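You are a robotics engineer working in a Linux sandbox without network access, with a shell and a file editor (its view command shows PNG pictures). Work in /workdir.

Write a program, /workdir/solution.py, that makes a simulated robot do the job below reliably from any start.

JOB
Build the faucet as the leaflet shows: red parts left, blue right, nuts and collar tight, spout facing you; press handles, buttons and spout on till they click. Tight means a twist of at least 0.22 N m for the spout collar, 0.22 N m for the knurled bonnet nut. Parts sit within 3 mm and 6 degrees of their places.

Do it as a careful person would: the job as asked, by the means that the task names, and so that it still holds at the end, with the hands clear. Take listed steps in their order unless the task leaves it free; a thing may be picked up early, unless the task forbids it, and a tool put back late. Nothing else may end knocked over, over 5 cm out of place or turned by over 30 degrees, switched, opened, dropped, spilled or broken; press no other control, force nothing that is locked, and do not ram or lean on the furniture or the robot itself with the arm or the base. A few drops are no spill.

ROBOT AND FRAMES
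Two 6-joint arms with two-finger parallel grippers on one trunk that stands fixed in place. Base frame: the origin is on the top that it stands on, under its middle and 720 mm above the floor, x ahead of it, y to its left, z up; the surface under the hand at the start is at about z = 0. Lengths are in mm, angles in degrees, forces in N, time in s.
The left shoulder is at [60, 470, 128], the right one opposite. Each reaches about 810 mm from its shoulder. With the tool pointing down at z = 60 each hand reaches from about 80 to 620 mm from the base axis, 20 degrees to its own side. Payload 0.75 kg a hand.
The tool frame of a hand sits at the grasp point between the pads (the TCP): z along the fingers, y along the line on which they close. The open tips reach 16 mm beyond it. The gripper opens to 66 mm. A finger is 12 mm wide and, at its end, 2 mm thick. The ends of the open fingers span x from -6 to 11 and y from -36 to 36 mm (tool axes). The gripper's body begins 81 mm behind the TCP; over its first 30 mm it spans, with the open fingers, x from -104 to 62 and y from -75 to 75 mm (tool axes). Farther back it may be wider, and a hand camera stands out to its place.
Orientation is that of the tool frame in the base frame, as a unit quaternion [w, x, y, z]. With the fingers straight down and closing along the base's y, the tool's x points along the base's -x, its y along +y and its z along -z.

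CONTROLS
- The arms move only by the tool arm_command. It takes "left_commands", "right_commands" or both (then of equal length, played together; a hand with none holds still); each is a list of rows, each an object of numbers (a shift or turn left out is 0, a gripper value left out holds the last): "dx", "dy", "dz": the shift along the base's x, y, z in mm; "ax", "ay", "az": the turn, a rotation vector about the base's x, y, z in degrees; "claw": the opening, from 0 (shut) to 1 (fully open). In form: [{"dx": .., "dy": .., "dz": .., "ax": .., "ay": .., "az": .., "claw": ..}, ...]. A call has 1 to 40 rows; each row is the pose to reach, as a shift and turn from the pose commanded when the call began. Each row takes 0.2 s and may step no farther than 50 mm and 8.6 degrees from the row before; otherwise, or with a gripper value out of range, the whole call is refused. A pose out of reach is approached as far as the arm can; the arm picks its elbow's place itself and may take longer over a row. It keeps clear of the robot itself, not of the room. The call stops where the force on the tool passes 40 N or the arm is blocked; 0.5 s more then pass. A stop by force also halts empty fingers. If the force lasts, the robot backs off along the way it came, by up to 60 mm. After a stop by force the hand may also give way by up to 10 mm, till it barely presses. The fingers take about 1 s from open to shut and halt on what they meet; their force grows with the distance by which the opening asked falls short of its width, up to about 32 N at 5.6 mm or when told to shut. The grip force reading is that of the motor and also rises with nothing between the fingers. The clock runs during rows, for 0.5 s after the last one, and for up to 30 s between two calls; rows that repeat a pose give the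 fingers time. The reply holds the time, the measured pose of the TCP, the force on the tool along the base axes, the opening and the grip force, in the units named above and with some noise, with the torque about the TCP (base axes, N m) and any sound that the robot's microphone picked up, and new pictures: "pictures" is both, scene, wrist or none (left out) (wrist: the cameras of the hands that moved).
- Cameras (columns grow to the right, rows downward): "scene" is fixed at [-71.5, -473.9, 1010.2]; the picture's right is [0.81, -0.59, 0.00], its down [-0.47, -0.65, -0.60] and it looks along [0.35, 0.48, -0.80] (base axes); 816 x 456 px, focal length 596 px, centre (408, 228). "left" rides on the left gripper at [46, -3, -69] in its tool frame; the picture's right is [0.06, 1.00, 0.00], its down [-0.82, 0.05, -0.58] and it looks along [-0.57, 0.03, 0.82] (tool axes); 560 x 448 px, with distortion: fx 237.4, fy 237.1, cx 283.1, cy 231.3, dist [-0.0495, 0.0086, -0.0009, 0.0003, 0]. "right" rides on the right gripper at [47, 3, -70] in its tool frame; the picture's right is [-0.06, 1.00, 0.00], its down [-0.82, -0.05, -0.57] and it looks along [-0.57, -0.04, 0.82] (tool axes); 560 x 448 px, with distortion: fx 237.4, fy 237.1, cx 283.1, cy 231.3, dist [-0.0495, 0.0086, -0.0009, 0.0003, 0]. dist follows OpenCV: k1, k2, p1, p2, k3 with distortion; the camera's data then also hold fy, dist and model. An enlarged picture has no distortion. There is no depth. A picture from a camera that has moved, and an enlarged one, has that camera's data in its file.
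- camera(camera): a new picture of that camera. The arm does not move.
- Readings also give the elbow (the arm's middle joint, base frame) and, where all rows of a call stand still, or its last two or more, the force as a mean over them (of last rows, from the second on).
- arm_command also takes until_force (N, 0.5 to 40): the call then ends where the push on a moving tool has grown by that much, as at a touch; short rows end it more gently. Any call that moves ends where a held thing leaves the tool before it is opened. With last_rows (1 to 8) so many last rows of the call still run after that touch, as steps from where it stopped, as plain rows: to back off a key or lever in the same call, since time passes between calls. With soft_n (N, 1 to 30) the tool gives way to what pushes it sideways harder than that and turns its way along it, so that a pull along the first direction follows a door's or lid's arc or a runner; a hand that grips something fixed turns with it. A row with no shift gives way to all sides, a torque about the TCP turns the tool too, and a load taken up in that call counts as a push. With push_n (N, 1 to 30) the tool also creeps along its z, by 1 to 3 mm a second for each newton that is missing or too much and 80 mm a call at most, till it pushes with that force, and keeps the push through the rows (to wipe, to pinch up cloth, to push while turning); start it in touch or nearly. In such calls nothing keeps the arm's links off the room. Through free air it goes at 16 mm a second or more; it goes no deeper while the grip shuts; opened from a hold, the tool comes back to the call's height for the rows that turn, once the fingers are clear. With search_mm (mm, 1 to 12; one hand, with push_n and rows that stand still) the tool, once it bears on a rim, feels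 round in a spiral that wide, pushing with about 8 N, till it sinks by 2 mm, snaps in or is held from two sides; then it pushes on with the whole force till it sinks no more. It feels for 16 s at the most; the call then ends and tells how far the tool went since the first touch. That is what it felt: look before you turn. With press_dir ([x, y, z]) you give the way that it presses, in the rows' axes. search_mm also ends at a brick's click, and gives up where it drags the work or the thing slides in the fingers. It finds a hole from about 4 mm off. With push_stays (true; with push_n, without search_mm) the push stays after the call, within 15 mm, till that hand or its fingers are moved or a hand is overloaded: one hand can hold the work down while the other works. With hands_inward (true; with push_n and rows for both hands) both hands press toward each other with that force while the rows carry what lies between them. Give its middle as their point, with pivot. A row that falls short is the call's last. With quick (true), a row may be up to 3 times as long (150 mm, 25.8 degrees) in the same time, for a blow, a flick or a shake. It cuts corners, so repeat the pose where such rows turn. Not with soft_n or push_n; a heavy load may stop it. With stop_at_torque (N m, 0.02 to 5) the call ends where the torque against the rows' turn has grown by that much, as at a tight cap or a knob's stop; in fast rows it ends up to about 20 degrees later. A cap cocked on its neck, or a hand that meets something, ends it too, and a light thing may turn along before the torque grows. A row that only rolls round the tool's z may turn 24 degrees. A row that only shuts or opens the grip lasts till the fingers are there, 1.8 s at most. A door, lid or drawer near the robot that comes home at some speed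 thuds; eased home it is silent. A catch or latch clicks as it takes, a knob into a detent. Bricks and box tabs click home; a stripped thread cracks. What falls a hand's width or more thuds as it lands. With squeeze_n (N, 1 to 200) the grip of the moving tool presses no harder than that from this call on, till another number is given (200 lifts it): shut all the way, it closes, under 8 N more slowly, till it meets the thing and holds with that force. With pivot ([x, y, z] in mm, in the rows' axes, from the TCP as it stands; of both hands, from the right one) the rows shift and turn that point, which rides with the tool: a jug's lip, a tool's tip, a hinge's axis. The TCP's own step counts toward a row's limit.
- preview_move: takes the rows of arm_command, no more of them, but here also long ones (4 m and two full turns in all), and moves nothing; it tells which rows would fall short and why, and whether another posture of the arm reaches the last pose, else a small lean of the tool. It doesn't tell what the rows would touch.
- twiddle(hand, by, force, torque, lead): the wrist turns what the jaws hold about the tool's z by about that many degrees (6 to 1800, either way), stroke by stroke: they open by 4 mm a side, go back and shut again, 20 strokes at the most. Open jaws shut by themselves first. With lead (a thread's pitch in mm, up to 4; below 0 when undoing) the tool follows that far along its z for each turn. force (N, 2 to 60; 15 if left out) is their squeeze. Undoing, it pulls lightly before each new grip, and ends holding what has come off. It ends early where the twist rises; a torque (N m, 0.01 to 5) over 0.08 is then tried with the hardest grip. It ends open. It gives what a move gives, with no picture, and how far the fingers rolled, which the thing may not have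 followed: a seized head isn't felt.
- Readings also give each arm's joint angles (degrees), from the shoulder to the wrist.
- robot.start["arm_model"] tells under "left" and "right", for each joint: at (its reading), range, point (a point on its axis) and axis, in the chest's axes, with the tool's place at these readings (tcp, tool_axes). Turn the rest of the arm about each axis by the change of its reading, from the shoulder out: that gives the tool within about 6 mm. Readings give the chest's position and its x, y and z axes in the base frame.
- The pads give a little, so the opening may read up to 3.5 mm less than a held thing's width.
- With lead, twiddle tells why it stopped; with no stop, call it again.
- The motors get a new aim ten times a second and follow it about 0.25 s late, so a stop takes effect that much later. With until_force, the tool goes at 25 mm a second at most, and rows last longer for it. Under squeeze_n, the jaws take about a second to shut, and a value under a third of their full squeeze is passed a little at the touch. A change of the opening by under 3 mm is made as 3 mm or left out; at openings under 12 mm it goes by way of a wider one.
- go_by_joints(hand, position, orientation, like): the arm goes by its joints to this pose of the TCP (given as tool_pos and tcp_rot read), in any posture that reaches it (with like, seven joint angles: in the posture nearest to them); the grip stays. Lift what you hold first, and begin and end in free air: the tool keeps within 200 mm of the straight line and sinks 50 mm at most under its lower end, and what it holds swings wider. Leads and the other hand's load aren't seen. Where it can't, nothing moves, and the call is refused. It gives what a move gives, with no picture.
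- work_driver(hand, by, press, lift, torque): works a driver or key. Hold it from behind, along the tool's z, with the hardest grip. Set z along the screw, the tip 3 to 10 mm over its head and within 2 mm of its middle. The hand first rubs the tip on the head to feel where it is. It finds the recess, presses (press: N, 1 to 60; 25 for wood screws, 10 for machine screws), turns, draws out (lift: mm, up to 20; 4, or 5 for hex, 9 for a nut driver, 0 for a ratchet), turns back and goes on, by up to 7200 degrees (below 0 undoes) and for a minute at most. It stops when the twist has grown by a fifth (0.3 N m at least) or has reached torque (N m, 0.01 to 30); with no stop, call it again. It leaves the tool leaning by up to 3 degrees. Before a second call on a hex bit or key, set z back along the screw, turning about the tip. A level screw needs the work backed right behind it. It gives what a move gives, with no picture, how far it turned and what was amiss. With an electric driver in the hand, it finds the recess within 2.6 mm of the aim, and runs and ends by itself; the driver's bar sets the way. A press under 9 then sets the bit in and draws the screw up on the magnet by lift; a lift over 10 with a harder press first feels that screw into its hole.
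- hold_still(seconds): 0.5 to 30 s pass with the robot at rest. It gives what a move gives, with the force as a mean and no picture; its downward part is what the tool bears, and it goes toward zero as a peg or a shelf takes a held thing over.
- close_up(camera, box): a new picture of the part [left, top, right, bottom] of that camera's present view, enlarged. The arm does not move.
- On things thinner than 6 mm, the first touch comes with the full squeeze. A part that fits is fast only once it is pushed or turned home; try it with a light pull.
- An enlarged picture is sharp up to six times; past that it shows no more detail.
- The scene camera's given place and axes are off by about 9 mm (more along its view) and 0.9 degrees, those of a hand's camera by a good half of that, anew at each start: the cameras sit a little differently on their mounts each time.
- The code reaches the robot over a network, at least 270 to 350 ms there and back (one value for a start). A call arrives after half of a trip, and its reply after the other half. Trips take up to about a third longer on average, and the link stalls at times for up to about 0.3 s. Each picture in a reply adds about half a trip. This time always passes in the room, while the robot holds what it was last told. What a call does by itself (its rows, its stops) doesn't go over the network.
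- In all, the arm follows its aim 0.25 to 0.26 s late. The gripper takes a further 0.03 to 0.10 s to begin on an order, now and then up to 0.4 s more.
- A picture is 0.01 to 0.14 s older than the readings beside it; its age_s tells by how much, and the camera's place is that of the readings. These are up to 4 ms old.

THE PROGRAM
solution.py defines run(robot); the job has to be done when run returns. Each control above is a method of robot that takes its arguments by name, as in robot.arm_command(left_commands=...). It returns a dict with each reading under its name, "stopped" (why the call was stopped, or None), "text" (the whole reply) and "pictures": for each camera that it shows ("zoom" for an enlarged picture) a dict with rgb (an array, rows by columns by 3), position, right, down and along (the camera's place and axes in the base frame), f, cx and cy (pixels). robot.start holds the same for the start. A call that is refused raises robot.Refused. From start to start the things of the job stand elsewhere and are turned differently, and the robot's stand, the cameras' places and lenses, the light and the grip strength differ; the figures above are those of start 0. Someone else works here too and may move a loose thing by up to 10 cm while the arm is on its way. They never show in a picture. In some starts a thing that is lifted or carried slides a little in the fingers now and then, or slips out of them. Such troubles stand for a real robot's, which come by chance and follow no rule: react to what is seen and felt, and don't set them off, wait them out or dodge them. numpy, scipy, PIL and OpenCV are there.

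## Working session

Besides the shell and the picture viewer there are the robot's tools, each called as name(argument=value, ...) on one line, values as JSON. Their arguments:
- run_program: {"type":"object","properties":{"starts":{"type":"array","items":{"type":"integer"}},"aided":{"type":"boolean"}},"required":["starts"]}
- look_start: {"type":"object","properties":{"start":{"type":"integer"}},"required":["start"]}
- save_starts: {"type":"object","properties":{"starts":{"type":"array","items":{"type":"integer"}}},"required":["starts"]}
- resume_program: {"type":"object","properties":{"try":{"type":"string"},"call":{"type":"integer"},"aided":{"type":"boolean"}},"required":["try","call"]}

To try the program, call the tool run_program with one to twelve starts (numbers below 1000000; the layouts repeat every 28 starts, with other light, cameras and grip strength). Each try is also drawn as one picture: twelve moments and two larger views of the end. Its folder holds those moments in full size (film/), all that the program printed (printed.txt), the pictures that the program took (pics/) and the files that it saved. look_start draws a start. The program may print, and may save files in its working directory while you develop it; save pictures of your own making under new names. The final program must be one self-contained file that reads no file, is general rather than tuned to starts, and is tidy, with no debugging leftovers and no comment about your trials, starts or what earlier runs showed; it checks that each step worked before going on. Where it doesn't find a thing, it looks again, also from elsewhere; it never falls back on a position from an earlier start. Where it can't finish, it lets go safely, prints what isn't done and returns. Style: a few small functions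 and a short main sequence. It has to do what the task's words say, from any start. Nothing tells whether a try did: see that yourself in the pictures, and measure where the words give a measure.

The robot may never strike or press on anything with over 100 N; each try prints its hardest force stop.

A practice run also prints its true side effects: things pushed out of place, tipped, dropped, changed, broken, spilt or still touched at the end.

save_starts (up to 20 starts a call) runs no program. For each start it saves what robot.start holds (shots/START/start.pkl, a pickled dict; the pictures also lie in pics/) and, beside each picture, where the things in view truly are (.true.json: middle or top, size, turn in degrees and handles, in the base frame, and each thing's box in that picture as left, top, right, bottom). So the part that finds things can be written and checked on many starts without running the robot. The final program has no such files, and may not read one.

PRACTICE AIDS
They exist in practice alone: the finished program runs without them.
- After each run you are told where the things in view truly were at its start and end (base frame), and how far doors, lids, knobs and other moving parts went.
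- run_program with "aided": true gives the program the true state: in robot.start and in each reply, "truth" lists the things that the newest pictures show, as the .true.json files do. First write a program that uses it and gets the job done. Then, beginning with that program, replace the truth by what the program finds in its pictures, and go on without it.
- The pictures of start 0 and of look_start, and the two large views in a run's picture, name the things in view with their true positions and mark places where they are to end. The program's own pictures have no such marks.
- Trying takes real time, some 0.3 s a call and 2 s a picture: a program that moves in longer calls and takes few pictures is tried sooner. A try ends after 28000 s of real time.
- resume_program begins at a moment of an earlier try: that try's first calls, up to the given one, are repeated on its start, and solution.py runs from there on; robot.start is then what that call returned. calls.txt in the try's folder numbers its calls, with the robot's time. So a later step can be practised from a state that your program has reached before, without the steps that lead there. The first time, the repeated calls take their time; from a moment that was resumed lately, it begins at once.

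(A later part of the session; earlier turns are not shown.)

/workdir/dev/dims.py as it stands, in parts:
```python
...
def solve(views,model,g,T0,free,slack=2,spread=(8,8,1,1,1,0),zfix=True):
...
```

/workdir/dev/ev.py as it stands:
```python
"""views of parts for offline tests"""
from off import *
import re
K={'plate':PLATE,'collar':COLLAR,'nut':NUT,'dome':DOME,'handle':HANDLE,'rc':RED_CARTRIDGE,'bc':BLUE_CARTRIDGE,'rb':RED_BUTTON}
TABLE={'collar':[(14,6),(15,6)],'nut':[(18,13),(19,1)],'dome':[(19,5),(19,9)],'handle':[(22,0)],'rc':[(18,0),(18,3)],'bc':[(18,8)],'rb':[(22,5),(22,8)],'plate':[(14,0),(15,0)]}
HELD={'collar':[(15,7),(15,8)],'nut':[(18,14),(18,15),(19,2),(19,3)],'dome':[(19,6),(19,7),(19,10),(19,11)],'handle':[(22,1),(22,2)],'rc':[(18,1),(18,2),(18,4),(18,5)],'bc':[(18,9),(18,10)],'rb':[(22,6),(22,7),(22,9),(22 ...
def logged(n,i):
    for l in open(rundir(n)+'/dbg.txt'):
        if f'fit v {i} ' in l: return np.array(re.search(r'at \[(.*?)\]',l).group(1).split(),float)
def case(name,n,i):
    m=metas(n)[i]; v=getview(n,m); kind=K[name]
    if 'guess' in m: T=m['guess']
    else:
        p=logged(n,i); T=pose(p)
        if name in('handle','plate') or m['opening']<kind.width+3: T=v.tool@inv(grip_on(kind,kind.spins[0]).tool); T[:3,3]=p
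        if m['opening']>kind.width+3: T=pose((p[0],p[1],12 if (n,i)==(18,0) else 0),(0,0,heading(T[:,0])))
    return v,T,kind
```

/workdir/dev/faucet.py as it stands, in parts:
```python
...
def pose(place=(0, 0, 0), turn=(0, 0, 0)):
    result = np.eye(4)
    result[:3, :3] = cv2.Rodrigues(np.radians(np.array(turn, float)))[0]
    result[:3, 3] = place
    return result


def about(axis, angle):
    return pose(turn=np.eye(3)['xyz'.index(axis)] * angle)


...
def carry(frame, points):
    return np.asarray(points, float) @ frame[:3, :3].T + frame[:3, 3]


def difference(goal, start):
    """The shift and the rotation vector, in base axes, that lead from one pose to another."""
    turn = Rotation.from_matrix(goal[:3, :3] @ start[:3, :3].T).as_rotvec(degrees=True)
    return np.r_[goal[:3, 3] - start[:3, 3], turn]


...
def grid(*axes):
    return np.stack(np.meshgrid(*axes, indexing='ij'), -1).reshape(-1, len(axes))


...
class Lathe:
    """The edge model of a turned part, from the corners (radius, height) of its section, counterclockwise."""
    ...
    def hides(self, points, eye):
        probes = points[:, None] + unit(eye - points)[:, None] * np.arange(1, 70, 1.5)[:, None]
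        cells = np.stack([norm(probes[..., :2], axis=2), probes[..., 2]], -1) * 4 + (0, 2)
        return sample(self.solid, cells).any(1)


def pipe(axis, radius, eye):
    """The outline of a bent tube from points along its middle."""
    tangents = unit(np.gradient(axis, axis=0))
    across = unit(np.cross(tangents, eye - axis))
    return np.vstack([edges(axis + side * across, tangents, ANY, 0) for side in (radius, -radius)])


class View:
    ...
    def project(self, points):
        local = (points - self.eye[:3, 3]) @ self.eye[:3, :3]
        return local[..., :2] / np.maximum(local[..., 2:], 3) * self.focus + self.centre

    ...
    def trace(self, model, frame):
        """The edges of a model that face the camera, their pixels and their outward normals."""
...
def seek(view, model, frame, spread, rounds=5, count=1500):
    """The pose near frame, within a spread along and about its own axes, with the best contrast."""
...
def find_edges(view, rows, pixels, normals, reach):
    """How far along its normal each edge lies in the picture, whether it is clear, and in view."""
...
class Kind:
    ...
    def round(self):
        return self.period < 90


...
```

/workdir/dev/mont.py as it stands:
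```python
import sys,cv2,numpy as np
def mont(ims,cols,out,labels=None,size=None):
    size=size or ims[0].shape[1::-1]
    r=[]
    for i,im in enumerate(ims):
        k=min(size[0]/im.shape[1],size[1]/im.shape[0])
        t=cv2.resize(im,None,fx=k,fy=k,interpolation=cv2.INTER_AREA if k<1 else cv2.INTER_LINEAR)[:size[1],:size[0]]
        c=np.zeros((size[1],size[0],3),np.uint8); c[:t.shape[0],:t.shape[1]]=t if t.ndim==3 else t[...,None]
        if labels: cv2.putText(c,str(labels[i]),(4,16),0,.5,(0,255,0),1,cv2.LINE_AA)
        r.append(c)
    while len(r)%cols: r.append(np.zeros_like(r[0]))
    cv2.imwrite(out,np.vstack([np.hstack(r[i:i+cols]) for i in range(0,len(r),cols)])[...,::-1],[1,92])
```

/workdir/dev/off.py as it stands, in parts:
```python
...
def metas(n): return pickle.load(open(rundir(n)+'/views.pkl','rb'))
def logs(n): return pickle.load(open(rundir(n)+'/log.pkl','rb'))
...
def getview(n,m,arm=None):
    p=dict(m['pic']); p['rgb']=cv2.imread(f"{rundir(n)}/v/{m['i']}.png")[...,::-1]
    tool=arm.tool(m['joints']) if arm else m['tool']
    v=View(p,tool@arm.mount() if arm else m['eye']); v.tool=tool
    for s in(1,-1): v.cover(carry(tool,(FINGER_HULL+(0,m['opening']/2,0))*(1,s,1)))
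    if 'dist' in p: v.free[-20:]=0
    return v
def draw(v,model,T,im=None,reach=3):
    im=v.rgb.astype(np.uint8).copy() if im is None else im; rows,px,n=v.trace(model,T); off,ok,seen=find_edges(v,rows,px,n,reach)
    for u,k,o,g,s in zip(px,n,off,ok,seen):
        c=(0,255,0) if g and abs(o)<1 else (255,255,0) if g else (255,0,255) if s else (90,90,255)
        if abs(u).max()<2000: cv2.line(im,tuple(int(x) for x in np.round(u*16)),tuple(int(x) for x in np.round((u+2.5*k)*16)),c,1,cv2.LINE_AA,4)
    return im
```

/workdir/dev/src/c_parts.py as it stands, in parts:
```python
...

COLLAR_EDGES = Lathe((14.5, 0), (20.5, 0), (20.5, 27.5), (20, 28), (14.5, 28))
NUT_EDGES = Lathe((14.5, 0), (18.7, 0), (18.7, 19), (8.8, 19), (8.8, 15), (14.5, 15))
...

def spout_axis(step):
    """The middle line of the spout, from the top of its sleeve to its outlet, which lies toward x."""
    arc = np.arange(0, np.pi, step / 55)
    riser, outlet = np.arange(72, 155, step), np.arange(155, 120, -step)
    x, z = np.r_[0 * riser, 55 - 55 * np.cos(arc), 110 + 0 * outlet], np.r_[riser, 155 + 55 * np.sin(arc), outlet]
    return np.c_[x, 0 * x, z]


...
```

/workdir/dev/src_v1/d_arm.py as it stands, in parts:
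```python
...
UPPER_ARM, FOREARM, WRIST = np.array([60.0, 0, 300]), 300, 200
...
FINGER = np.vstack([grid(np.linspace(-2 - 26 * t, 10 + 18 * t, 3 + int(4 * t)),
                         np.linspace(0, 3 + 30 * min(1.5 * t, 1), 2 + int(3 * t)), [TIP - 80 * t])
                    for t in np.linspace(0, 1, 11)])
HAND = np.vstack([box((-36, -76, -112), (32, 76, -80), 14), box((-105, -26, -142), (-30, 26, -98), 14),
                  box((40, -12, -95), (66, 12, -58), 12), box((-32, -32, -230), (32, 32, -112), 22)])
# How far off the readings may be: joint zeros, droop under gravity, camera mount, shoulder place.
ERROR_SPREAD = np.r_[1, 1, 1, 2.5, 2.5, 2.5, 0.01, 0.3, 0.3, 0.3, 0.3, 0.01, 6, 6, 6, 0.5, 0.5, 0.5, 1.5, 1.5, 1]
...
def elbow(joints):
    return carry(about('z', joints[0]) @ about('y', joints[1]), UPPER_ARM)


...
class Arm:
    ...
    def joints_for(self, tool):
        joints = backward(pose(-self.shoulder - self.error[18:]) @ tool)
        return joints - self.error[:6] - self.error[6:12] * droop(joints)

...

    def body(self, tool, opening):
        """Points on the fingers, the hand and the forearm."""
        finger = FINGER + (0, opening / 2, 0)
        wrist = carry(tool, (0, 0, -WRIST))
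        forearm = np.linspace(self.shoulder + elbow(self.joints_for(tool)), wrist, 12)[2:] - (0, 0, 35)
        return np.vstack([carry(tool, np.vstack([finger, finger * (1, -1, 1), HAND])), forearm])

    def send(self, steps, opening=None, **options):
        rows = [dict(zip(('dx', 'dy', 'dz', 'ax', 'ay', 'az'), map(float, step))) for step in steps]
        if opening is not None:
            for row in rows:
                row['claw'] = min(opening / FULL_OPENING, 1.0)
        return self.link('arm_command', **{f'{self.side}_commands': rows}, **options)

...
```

View /workdir/out/s.jpg

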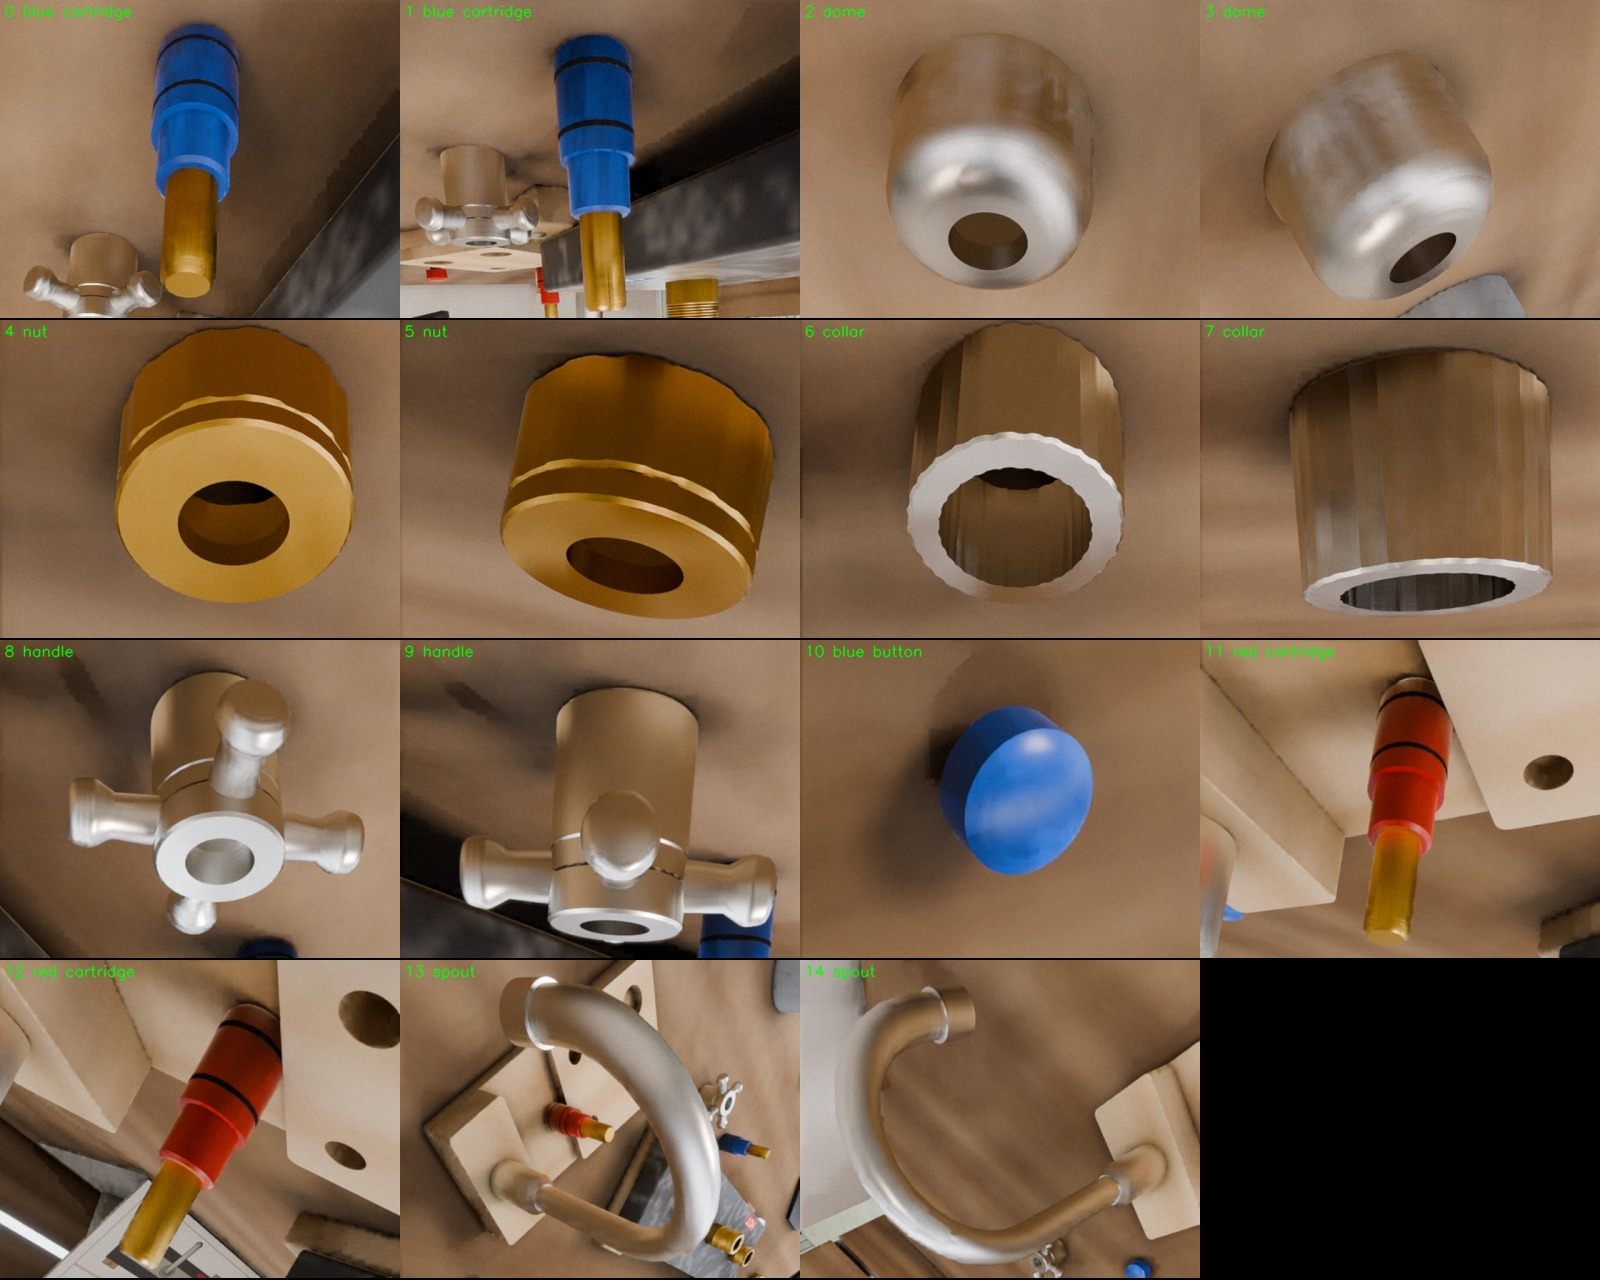

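```bash
cd /workdir && cat > /tmp/a.py <<'E'
from off import *
for n,name,kw,r in logs(24):
    rows=kw.get('right_commands') or []
    if n>=116 and rows: print(n,name,len(rows),r.get('right_joint angles'),r.get('right_tool_pos'),r.get('right_elbow'),r.get('right_force'),r.get('stopped'))
E
dev/py /tmp/a.py; ls runs/024_start0/film; grep -i -n "force\|side" runs/024_start0/printed.txt | head
```

```text
117 arm_command 6 [82.2, -17.7, 0.0, 164.7, -106.5, 50.9, 107.5] [239.3, -258.2, 98.7] [55.0, -503.9, 432.1] [1.0, 1.5, 3.4] None
118 arm_command 1 [82.2, -17.6, 0.0, 164.9, -106.9, 51.0, 107.6] [239.0, -258.2, 98.5] [55.0, -503.9, 432.1] [1.5, 1.0, 5.0] None
120 arm_command 21 [82.9, -39.9, 0.0, 141.8, -70.7, 56.7, 50.5] [246.1, -248.5, 257.6] [41.8, -616.1, 396.1] [-1.0, 2.0, 3.7] stopped in row 8 (right hand): the arm was blocked (upper arm on something outside); the commanded pose is now the measured one
121 arm_command 16 [82.7, -39.8, 0.0, 134.2, -57.8, 59.8, 35.0] [236.0, -244.6, 274.3] [41.0, -615.0, 397.0] [-3.8, 0.1, -0.3] stopped in row 5 (right hand): the arm was blocked (upper arm on something outside); the commanded pose is now the measured one
122 arm_command 26 [-10.6, 5.4, 0.0, 74.3, 40.9, 117.5, -31.6] [392.4, -414.2, 326.2] [146.1, -486.0, 421.0] [10.1, -2.7, 5.3] None
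123 arm_command 3 [-11.3, 2.4, 0.0, 91.4, 37.6, 106.6, -42.8] [381.5, -415.4, 258.2] [130.3, -484.0, 425.0] [11.9, -2.7, 3.6] None
124 arm_command 1 [-11.3, 2.3, 0.0, 91.4, 37.3, 106.5, -42.8] [381.2, -416.0, 257.6] [130.3, -484.0, 425.0] [6.9, -1.4, 2.3] None
126 arm_command 24 [72.4, 2.5, 0.0, 90.3, -36.5, 108.4, 37.0] [258.8, -216.3, 261.7] [81.9, -401.2, 425.2] [3.0, 10.9, 3.2] None
127 arm_command 1 [72.4, 2.4, 0.0, 90.4, -36.5, 108.3, 37.1] [258.7, -216.4, 261.4] [81.9, -401.2, 425.2] [3.4, 10.2, 3.3] None
00_0s.png
01_19s.png
02_41s.png
03_59s.png
04_82s.png
05_109s.png
06_145s.png
07_176s.png
08_216s.png
09_253s.png
10_301s.png
11_339s.png
```

View /workdir/runs/024_start0/film.png

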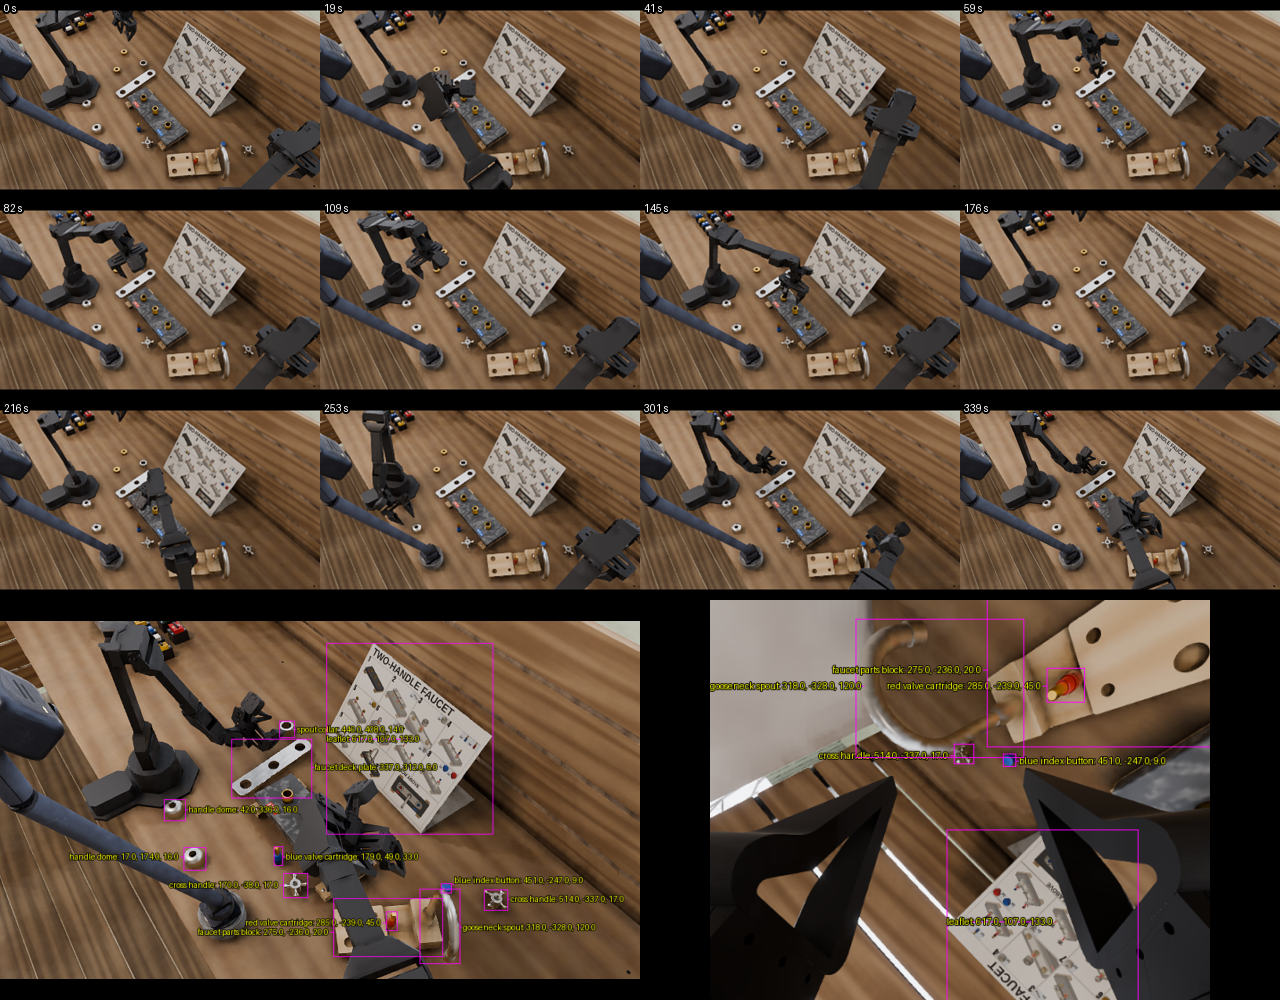

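```bash
cd /workdir && python3 - <<'E'
p='/workdir/dev/src/d_arm.py'; s=open(p).read()
old=s[s.index("    def body(self"):s.index("    def send(self")]
new='''    def body(self, tool, opening):
        """Points on the fingers, the hand, the forearm and the elbow."""
        finger, joints = FINGER + (0, opening / 2, 0), self.joints_for(tool)
        upper = pose(self.shoulder) @ about('z', joints[0]) @ about('y', joints[1])
        forearm = np.linspace(carry(upper, UPPER_ARM), carry(tool, (0, 0, -WRIST)), 12)[2:] - (0, 0, 35)
        return np.vstack([carry(tool, np.vstack([finger, finger * (1, -1, 1), HAND])), forearm, carry(upper, ELBOW)])

'''
s=s.replace(old,new)
s=s.replace("# How far off the readings","ELBOW = grid((-30, 80), (-35, 35), (240, 325))\n# How far off the readings")
open(p,'w').write(s)
E
cat > dev/prof.py <<'E'
from ev import *
SIDEV={'bc':[(24,0),(24,1)],'dome':[(24,2),(24,3)],'nut':[(24,4),(24,5)],'collar':[(24,6),(24,7)],'handle':[(24,8),(24,9)],'rb':[(24,10)],'rc':[(24,11),(24,12)]}
def arms(hub,z,r1,a,r2,b,tip):
    def m(eye):
        rows=[]
        for ang in (0,90,180,270):
            T=about('z',ang)@pose((0,0,z))@about('y',90)
            L=Lathe((0,12),(r1,12),(r1,a),(r2,b),(r2,tip-1.5),(r2-1.5,tip),(0,tip)); 
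            r=L(carry(inv(T),eye),True) if 0 else L(carry(inv(T),eye)); r=r[r[:,2]>13]; r[:,:3]=carry(T,r[:,:3]); r[:,3:6]=r[:,3:6]@T[:3,:3].T; rows.append(r)
        rows=np.vstack(rows); return np.vstack([hub(eye),rows[~hub.hides(rows[:,:3],eye)]])
    return m
M={'cart':(['rc','bc'],dict(r1=10,z1=25.5,r2=8,z2=40,r3=5.8,r4=4.8,za=5,zb=19),lambda r1,z1,r2,z2,r3,r4,za,zb:Lathe((0,0),(r1-1,0),(r1,1),(r1,z1),(r2,z1),(r2,z2),(r3,z2),(r3,64.5),(r4,66),(0,66),grooves=((r1,za),(r1,zb)))),
'nut':(['nut'],dict(r1=19,z1=14.5,r2=18.3,rh=8.8,zh=15),lambda r1,z1,r2,rh,zh:Lathe((14.5,0),(r1,0),(r1,z1),(r2,z1),(r2,19),(rh,19),(rh,zh),(14.5,zh))),
'collar':(['collar'],dict(r1=20.5,rh=14.6),lambda r1,rh:Lathe((rh,0),(r1,0),(r1,28),(rh,28))),
'dome':(['dome'],dict(r0=24.5,r1=24.3,ra=23.3,rb=21,rc=17.5,rh=9.1,zh=29),lambda r0,r1,ra,rb,rc,rh,zh:Lathe((22,0),(r0,0),(r1,20),(ra,24.5),(rb,28.5),(rc,31),(12,32),(rh,32),(rh,zh),(20,zh-2))),
'button':(['rb'],dict(r=10.5,z0=8,z1=15.5),lambda r,z0,z1:Lathe((0,0),(6,0),(6,z0),(r,z0),(r,z1),(7,17.5),(0,18.5))),
'handle':(['handle'],dict(r0=12.5,r1=12.3,zg=21,rh=6.5,zh=26,z=27,ra=4.3,a=21,rk=6,b=24,tip=29),lambda r0,r1,zg,rh,zh,z,ra,a,rk,b,tip:arms(Lathe((0,0),(r0,0),(r1,34),(rh,34),(rh,zh),(0,zh),grooves=((r0,zg),)),z,ra,a,rk,b,tip))}
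def run(key):
    names,p,make=M[key]; keys=list(p); x=np.array(list(p.values()),float); x0=x.copy(); C=[]
    for nm in names:
        for (n,i) in SIDEV.get(nm,[])+TABLE[nm]+HELD[nm]:
            v,T,kind=case(nm,n,i); held=(n,i) in HELD[nm]; yaw=0 if kind.round else 3
            sp=np.array((2,2,2,1,1,yaw) if held else (6,6,2,.5,.5,yaw) if n==24 else (3,3,1,.3,.3,yaw))+.01
            if n==24 and nm=='handle': sp[5]=25
            g=seek(v,make(*x),T,sp*(1.5 if n==24 else 1),7); C.append([v,Fit(v,make(*x),g,sp).pose,T,sp,(n,i)])
    for reach in (8,6,5,4,3,3,2,2,2):
        A=np.zeros((len(x)+6*len(C),)*2); b=np.zeros(len(A)); A[:len(x),:len(x)]=np.eye(len(x))/1; b[:len(x)]=(x0-x)/1
        for k,(v,P,T,sp,_) in enumerate(C):
            rows,px,nn=v.trace(make(*x),P); off,ok,seen=find_edges(v,rows,px,nn,reach); J=np.zeros((len(rows),len(A)))
            for j in range(len(x)):
                for e in (1e-3,-1e-3,1e-4,-1e-4):
                    r2,p2,_=v.trace(make(*(x+e*np.eye(len(x))[j])),P)
                    if len(r2)==len(rows) and abs(p2-px).max()<1: J[:,j]=((p2-px)*nn).sum(1)/e/v.grain; break
            s=len(x)+6*k
            for j,d in enumerate(np.eye(6)*.01): J[:,s+j]=((v.project(carry(P@pose(d[:3],d[3:]),rows[:,:3]))-px)*nn).sum(1)*100/v.grain
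            wgt=ok/(1+(off/(.5*reach))**2)/4; A+=J.T*wgt@J; b+=J.T*wgt@off
            d=difference(inv(P)@T,pose()); W=np.diag(1/sp**2); 
            if sp[5]<.1: d[5]=0
            A[s:s+6,s:s+6]+=W; b[s:s+6]+=W@d
        dx=np.linalg.solve(A,b); x+=dx[:len(x)]
        for k,c in enumerate(C): d=dx[len(x)+6*k:][:6]; c[1]=c[1]@pose(d[:3],d[3:])
    print(key,{k:round(float(a),2) for k,a in zip(keys,x)}); ims=[]
    for v,P,T,sp,ni in C:
        f=Fit(v,make(*x),P,sp,(3,2)); print('  ',ni,'share %.2f'%f.share,f.count,difference(inv(v.tool)@P,inv(v.tool)@T) if ni[0]!=24 else difference(P,T)); ims.append((draw(v,make(*x),P),str(ni)))
    return ims
if __name__=='__main__':
    ims=[]
    for k in sys.argv[1].split(','): r=run(k); ims+=[r[0],r[2 if len(r)>2 else 1],r[-1]]
    mont([i for i,_ in ims],3,'/workdir/out/s.jpg',[l for _,l in ims],(560,448))
E
dev/py dev/prof.py cart,button,handle
```

```text
cart {'r1': 10.23, 'z1': 25.85, 'r2': 8.47, 'z2': 39.38, 'r3': 5.84, 'r4': 4.76, 'za': 5.01, 'zb': 19.02}
   (24, 11) share 0.64 134 [ 0.38  2.6  -0.41  0.09  0.17 -0.  ]
   (24, 12) share 0.53 115 [ 0.09  2.75  0.42  0.04  0.09 -0.01]
   (18, 0) share 0.63 134 [-0.47 -0.04 -0.22 -0.3  -0.05 -0.01]
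   (18, 3) share 0.67 142 [-0.49 -0.   -0.1   0.07 -0.14 -0.01]
   (18, 1) share 0.68 98 [-0.21 -0.24  1.07  0.46 -0.02 -0.  ]
   (18, 2) share 0.57 82 [-0.09 -0.16  0.85  0.39 -0.1  -0.01]
   (18, 4) share 0.66 87 [-0.95 -1.26  0.29 -0.02 -0.81  0.02]
   (18, 5) share 0.73 96 [-0.28 -1.23  0.2   0.03 -0.37  0.01]
   (24, 0) share 0.66 137 [-2.22  1.06  0.02 -0.07  0.02 -0.01]
   (24, 1) share 0.57 123 [-2.14 -0.41  1.12  0.   -0.05  0.01]
   (18, 8) share 0.62 132 [-0.42 -0.12 -0.31 -0.17  0.01 -0.  ]
   (18, 9) share 0.61 90 [-0.58 -0.3   0.1  -0.32  0.05 -0.02]
   (18, 10) share 0.64 95 [-0.74 -0.35  0.06 -0.27 -0.09 -0.01]
button {'r': 10.55, 'z0': 7.45, 'z1': 15.84}
   (24, 10) share 0.77 50 [-0.33  4.37 -0.64 -0.03  0.11 -0.01]
   (22, 5) share 0.86 50 [-0.05  0.06 -0.31 -0.   -0.01  0.01]
   (22, 8) share 0.92 54 [-1.09  0.06 -0.47 -0.    0.    0.02]
   (22, 6) share 1.00 33 [ 0.04  0.52  0.12 -0.04 -0.12 -0.01]
   (22, 7) share 0.94 31 [ 0.12  0.53  0.09  0.   -0.14 -0.01]
   (22, 9) share 1.00 33 [ 0.09 -0.03  1.36 -0.05  0.09  0.02]
   (22, 10) share 0.97 32 [ 0.11 -0.02  1.26 -0.04  0.11 -0.01]
handle {'r0': 12.61, 'r1': 11.99, 'zg': 21.09, 'rh': 6.53, 'zh': 25.92, 'z': 25.9, 'ra': 4.21, 'a': 20.56, 'rk': 5.9, 'b': 23.62, 'tip': 28.51}
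   (24, 8) share 0.50 159 [-2.43  2.29 -0.58  0.07  0.14  0.65]
   (24, 9) share 0.59 166 [-1.69  3.    0.71  0.05  0.26  1.13]
   (22, 0) share 0.48 151 [-1.14  0.23 -0.26 -0.01 -0.02 -1.29]
   (22, 1) share 0.47 114 [-1.25 -0.55  1.48 -0.02  0.64  0.49]
   (22, 2) share 0.51 123 [-1.   -0.55  1.23 -0.08  0.74  0.51]
```

View /workdir/out/s.jpg

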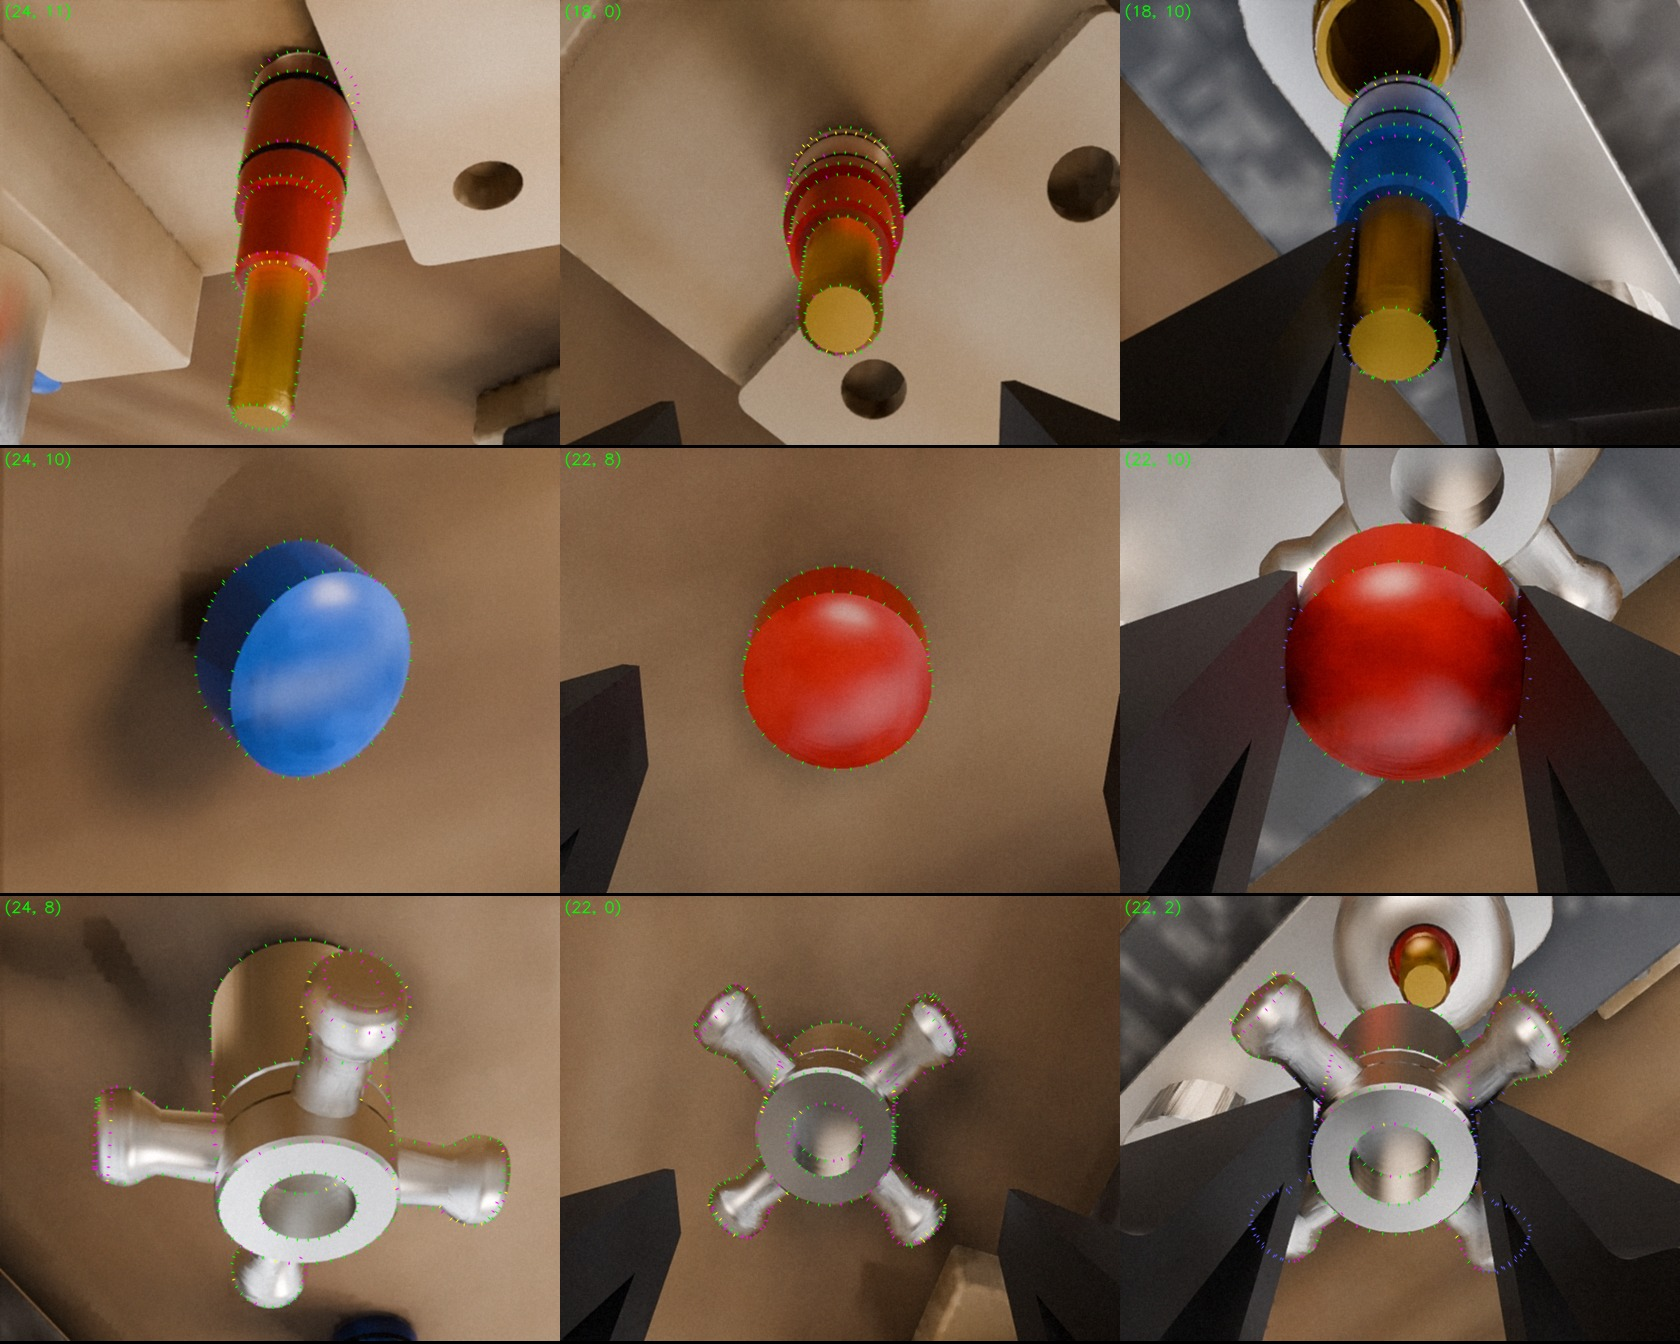

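```bash
cd /workdir && dev/py dev/prof.py nut,collar,dome
```

```text
nut {'r1': 18.51, 'z1': 14.12, 'r2': 18.37, 'rh': 8.9, 'zh': 14.58}
   (24, 4) share 0.67 129 [-5.79  3.38 -0.53 -0.09  0.19 -0.01]
   (24, 5) share 0.50 91 [-6.7   4.86  1.13 -0.14 -0.37 -0.01]
   (18, 13) share 0.62 116 [-0.49 -0.    0.13  0.03  0.04 -0.  ]
   (19, 1) share 0.54 75 [ 0.09 -0.07 -0.6   0.   -0.   -0.  ]
   (18, 14) share 0.68 101 [-0.38  0.44  0.77 -0.15 -0.4  -0.01]
   (18, 15) share 0.65 96 [-0.35  0.31  0.67  0.26 -0.36  0.01]
   (19, 2) share 0.66 107 [-0.47  1.31  1.28  0.32  0.14  0.07]
   (19, 3) share 0.52 83 [ 0.29  1.38 -0.05  0.27 -0.26  0.07]
collar {'r1': 20.55, 'rh': 14.74}
   (24, 6) share 0.43 66 [-5.28  3.22 -0.6   0.06 -0.19 -0.01]
   (24, 7) share 0.60 88 [-3.17  2.75 -0.39 -0.21  0.07 -0.  ]
   (14, 6) share 0.59 96 [-0.4   0.17  1.1   0.   -0.08 -0.  ]
   (15, 6) share 0.63 103 [-0.64  0.23 -0.05  0.06 -0.08 -0.02]
   (15, 7) share 0.54 69 [-1.07 -0.21  1.45 -0.12 -0.82  0.  ]
   (15, 8) share 0.58 74 [-0.36 -0.21  1.22 -0.13 -1.05  0.02]
dome {'r0': 24.86, 'r1': 24.37, 'ra': 23.6, 'rb': 21.52, 'rc': 17.78, 'rh': 9.23, 'zh': 31.92}
   (24, 2) share 0.67 121 [-2.81  0.1   0.36  0.23 -0.12  0.01]
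   (24, 3) share 0.52 87 [-4.71 -0.5   1.4  -0.12 -0.02  0.  ]
   (19, 5) share 0.64 121 [-0.14  0.13 -0.72 -0.    0.09 -0.02]
   (19, 9) share 0.54 104 [ 0.01 -0.07 -0.22 -0.04  0.01  0.02]
   (19, 6) share 0.67 113 [-0.3   0.04  0.56 -0.1  -0.06 -0.  ]
   (19, 7) share 0.65 109 [-0.27  0.05  0.41 -0.16 -0.3  -0.01]
   (19, 10) share 0.36 63 [ 0.27  0.33  2.94  0.26 -0.41  0.05]
   (19, 11) share 0.35 63 [ 0.32  0.36  2.48  0.03 -0.17 -0.01]
```

View /workdir/out/s.jpg

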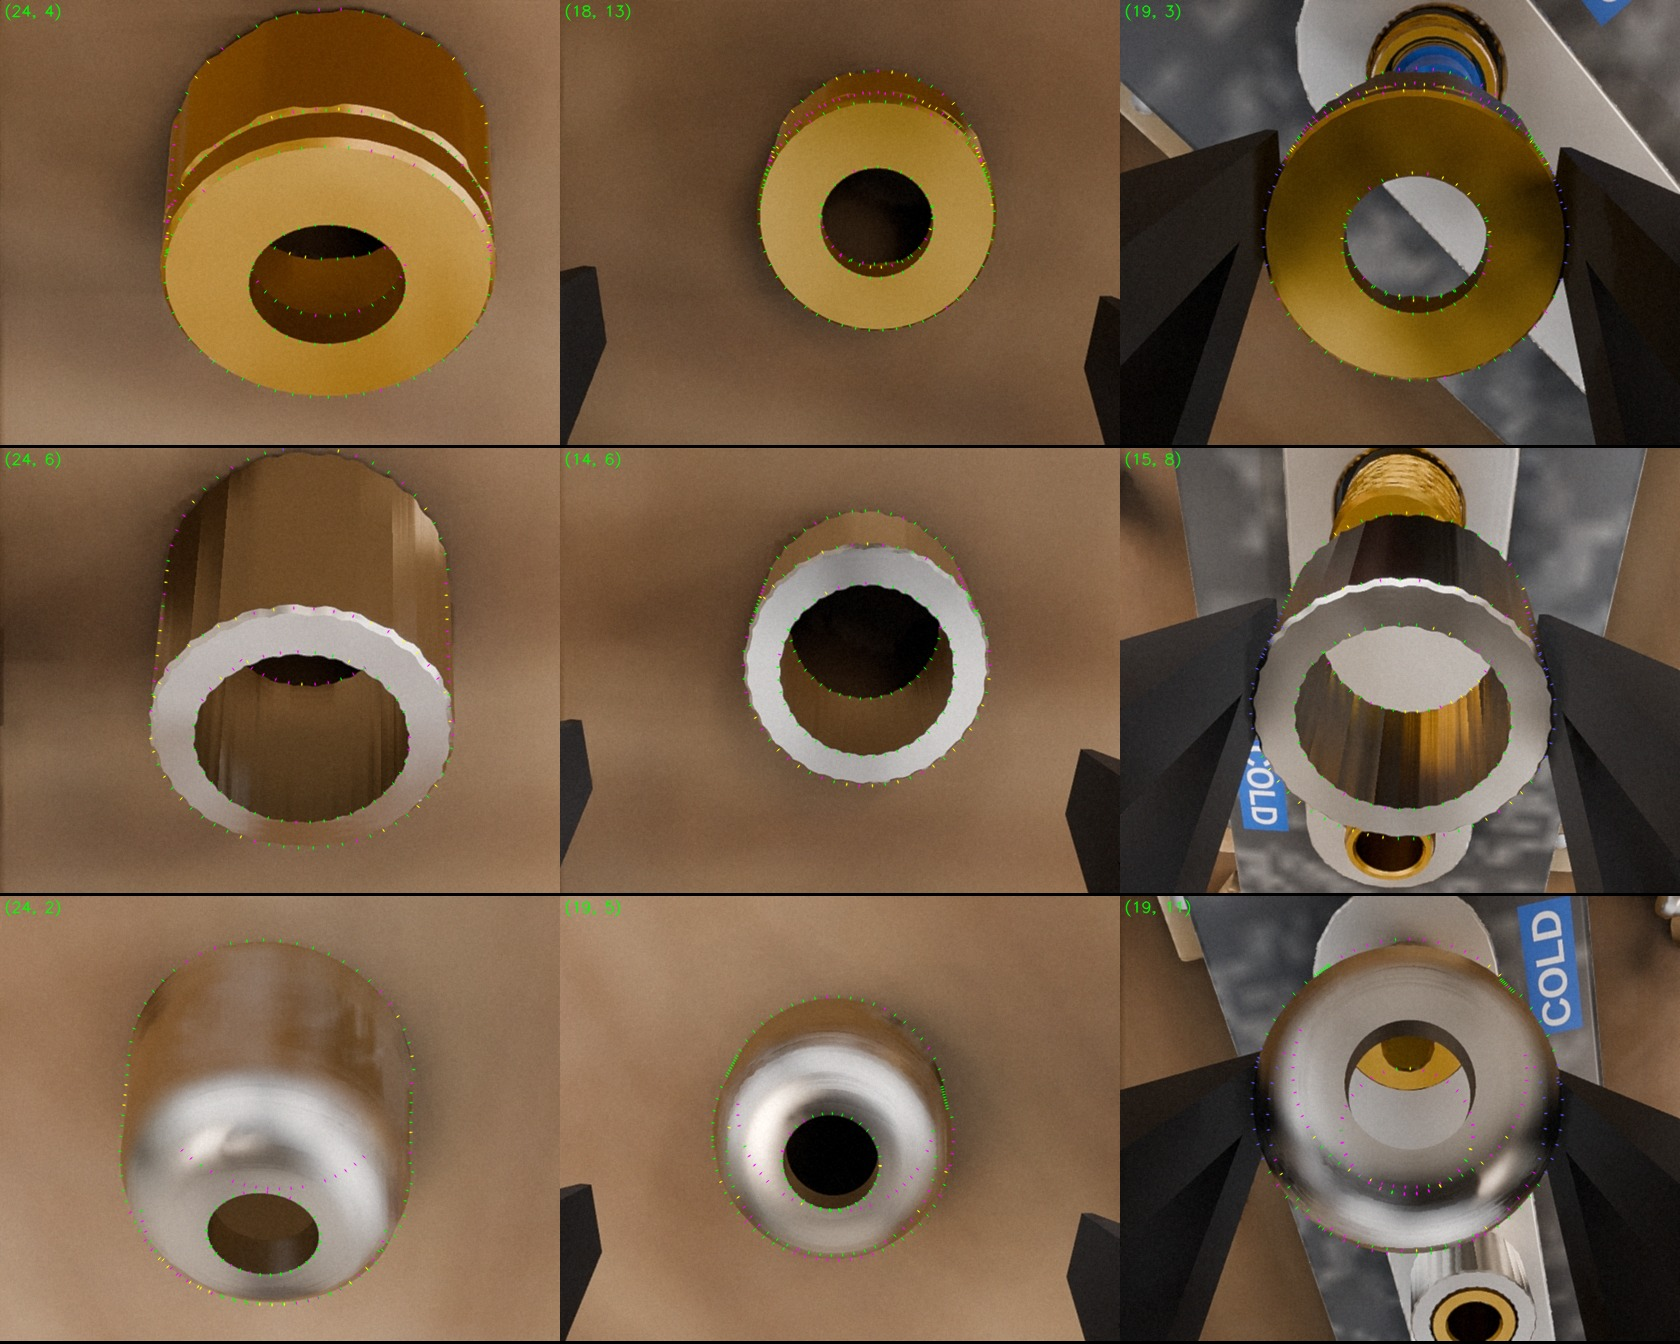

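```bash
cd /workdir && python3 - <<'E'
p='/workdir/dev/src/c_parts.py'; s=open(p).read()
old=s[s.index("COLLAR_EDGES ="):s.index("def spout_axis")]
new='''COLLAR_EDGES = Lathe((14.7, 0), (20.5, 0), (20.5, 28), (14.7, 28))
NUT_EDGES = Lathe((14.5, 0), (18.6, 0), (18.4, 19), (8.9, 19), (8.9, 14.6), (14.5, 14.6))
DOME_EDGES = Lathe((19, 0), (24.8, 0), (24.4, 20), (23.5, 24.5), (21.3, 28.5), (17.7, 31), (12, 32), (9.2, 32),
                   (9.2, 27.5), (15, 25), (19, 18))
CARTRIDGE_EDGES = Lathe((0, 0), (9.2, 0), (10.2, 1), (10.2, 25.8), (8.45, 25.8), (8.45, 39.4), (5.85, 39.4),
                        (5.85, 64.5), (4.75, 66), (0, 66), grooves=((10.2, 5), (10.2, 19)))
BUTTON_EDGES = Lathe((0, 0), (6, 0), (6, 7.4), (10.55, 7.4), (10.55, 15.8), (7, 17.5), (0, 18.5))
HUB_EDGES = Lathe((0, 0), (12.6, 0), (12, 34), (6.5, 34), (6.5, 26), (0, 26))


def handle_edges(eye):
    rows = np.vstack([pipe(carry(about('z', angle), grid(x, [0], [26])), radius, eye) for angle in (0, 90, 180, 270)
                      for x, radius in (((14, 16, 18, 20), 4.2), ((23.5, 25, 26.5), 5.9))])
    return np.vstack([HUB_EDGES(eye), rows[~HUB_EDGES.hides(rows[:, :3], eye)]])


'''
s=s.replace(old,new)
open(p,'w').write(s)
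E
cat > /tmp/a.py <<'E'
import prof
from prof import *
def make(rs,zs,rt,R,zc,ra,za,zb):
    S=Lathe((0,29),(rs,29),(rs,zs),(rt,zs),(rt,76),(0,76)); A=Lathe((0,0),(ra,0),(ra,za-zb),(rt,za-zb),(rt,25),(0,25))
    arc=np.linspace(0,np.pi,44); riser=np.linspace(78,zc,20)[:-1]; o=np.linspace(zc,za+3,5)[1:]
    x,z=np.r_[0*riser,R-R*np.cos(arc),2*R+0*o],np.r_[riser,zc+R*np.sin(arc),o]; axis=np.c_[x,0*x,z]
    def m(eye):
        a=A(eye-(2*R,0,zb)); a=a[a[:,2]<za-zb+.1]; a[:,:3]+=(2*R,0,zb); s=S(eye); s=s[s[:,2]<zs+.1]
        return np.vstack([s,a,pipe(axis,rt,eye)])
    return m
SP=F.SPOUT; K['sp']=SP; TABLE['sp']=[]; HELD['sp']=[]; SIDEV['sp']=[(24,13),(24,14),(23,0),(23,1),(23,3)]
def case(name,n,i):
    m=metas(n)[i]; return getview(n,m),about('z',0.42)@pose((348,-275.5,10),(0,0,-121))@about('y',2),SP
prof.case=case
src=open('/workdir/dev/prof.py').read().replace('if n==24 else (3,3','if n>=23 else (3,3').replace('ni[0]!=24','ni[0]<23').replace('(6,6,2,.5,.5,yaw)','(5,5,1,1,1,yaw)'); src=src[src.index('def run'):src.index("if __name__")]; exec(src,prof.__dict__)
M['sp']=(['sp'],dict(rs=14,zs=72,rt=10,R=55,zc=155,ra=12,za=135,zb=120),make)
r=prof.run('sp'); mont([i for i,_ in r],3,'/workdir/out/s.jpg',[l for _,l in r],(560,448))
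E
dev/py /tmp/a.py
```

```text
sp {'rs': 13.8, 'zs': 71.77, 'rt': 8.98, 'R': 55.78, 'zc': 155.07, 'ra': 10.71, 'za': 135.48, 'zb': 119.28}
   (24, 13) share 0.45 144 [-3.98 -2.77  0.05 -1.55  0.38 -0.34]
   (24, 14) share 0.34 107 [-1.8  -5.89  1.48 -0.17  1.26 -0.2 ]
   (23, 0) share 0.36 90 [-0.21 -4.39 -0.82 -0.33 -0.02 -1.74]
   (23, 1) share 0.44 111 [-1.29 -4.33 -1.21 -0.4  -0.08 -1.36]
   (23, 3) share 0.39 94 [-1.1  -4.32 -0.97 -0.4  -0.32 -1.21]
```

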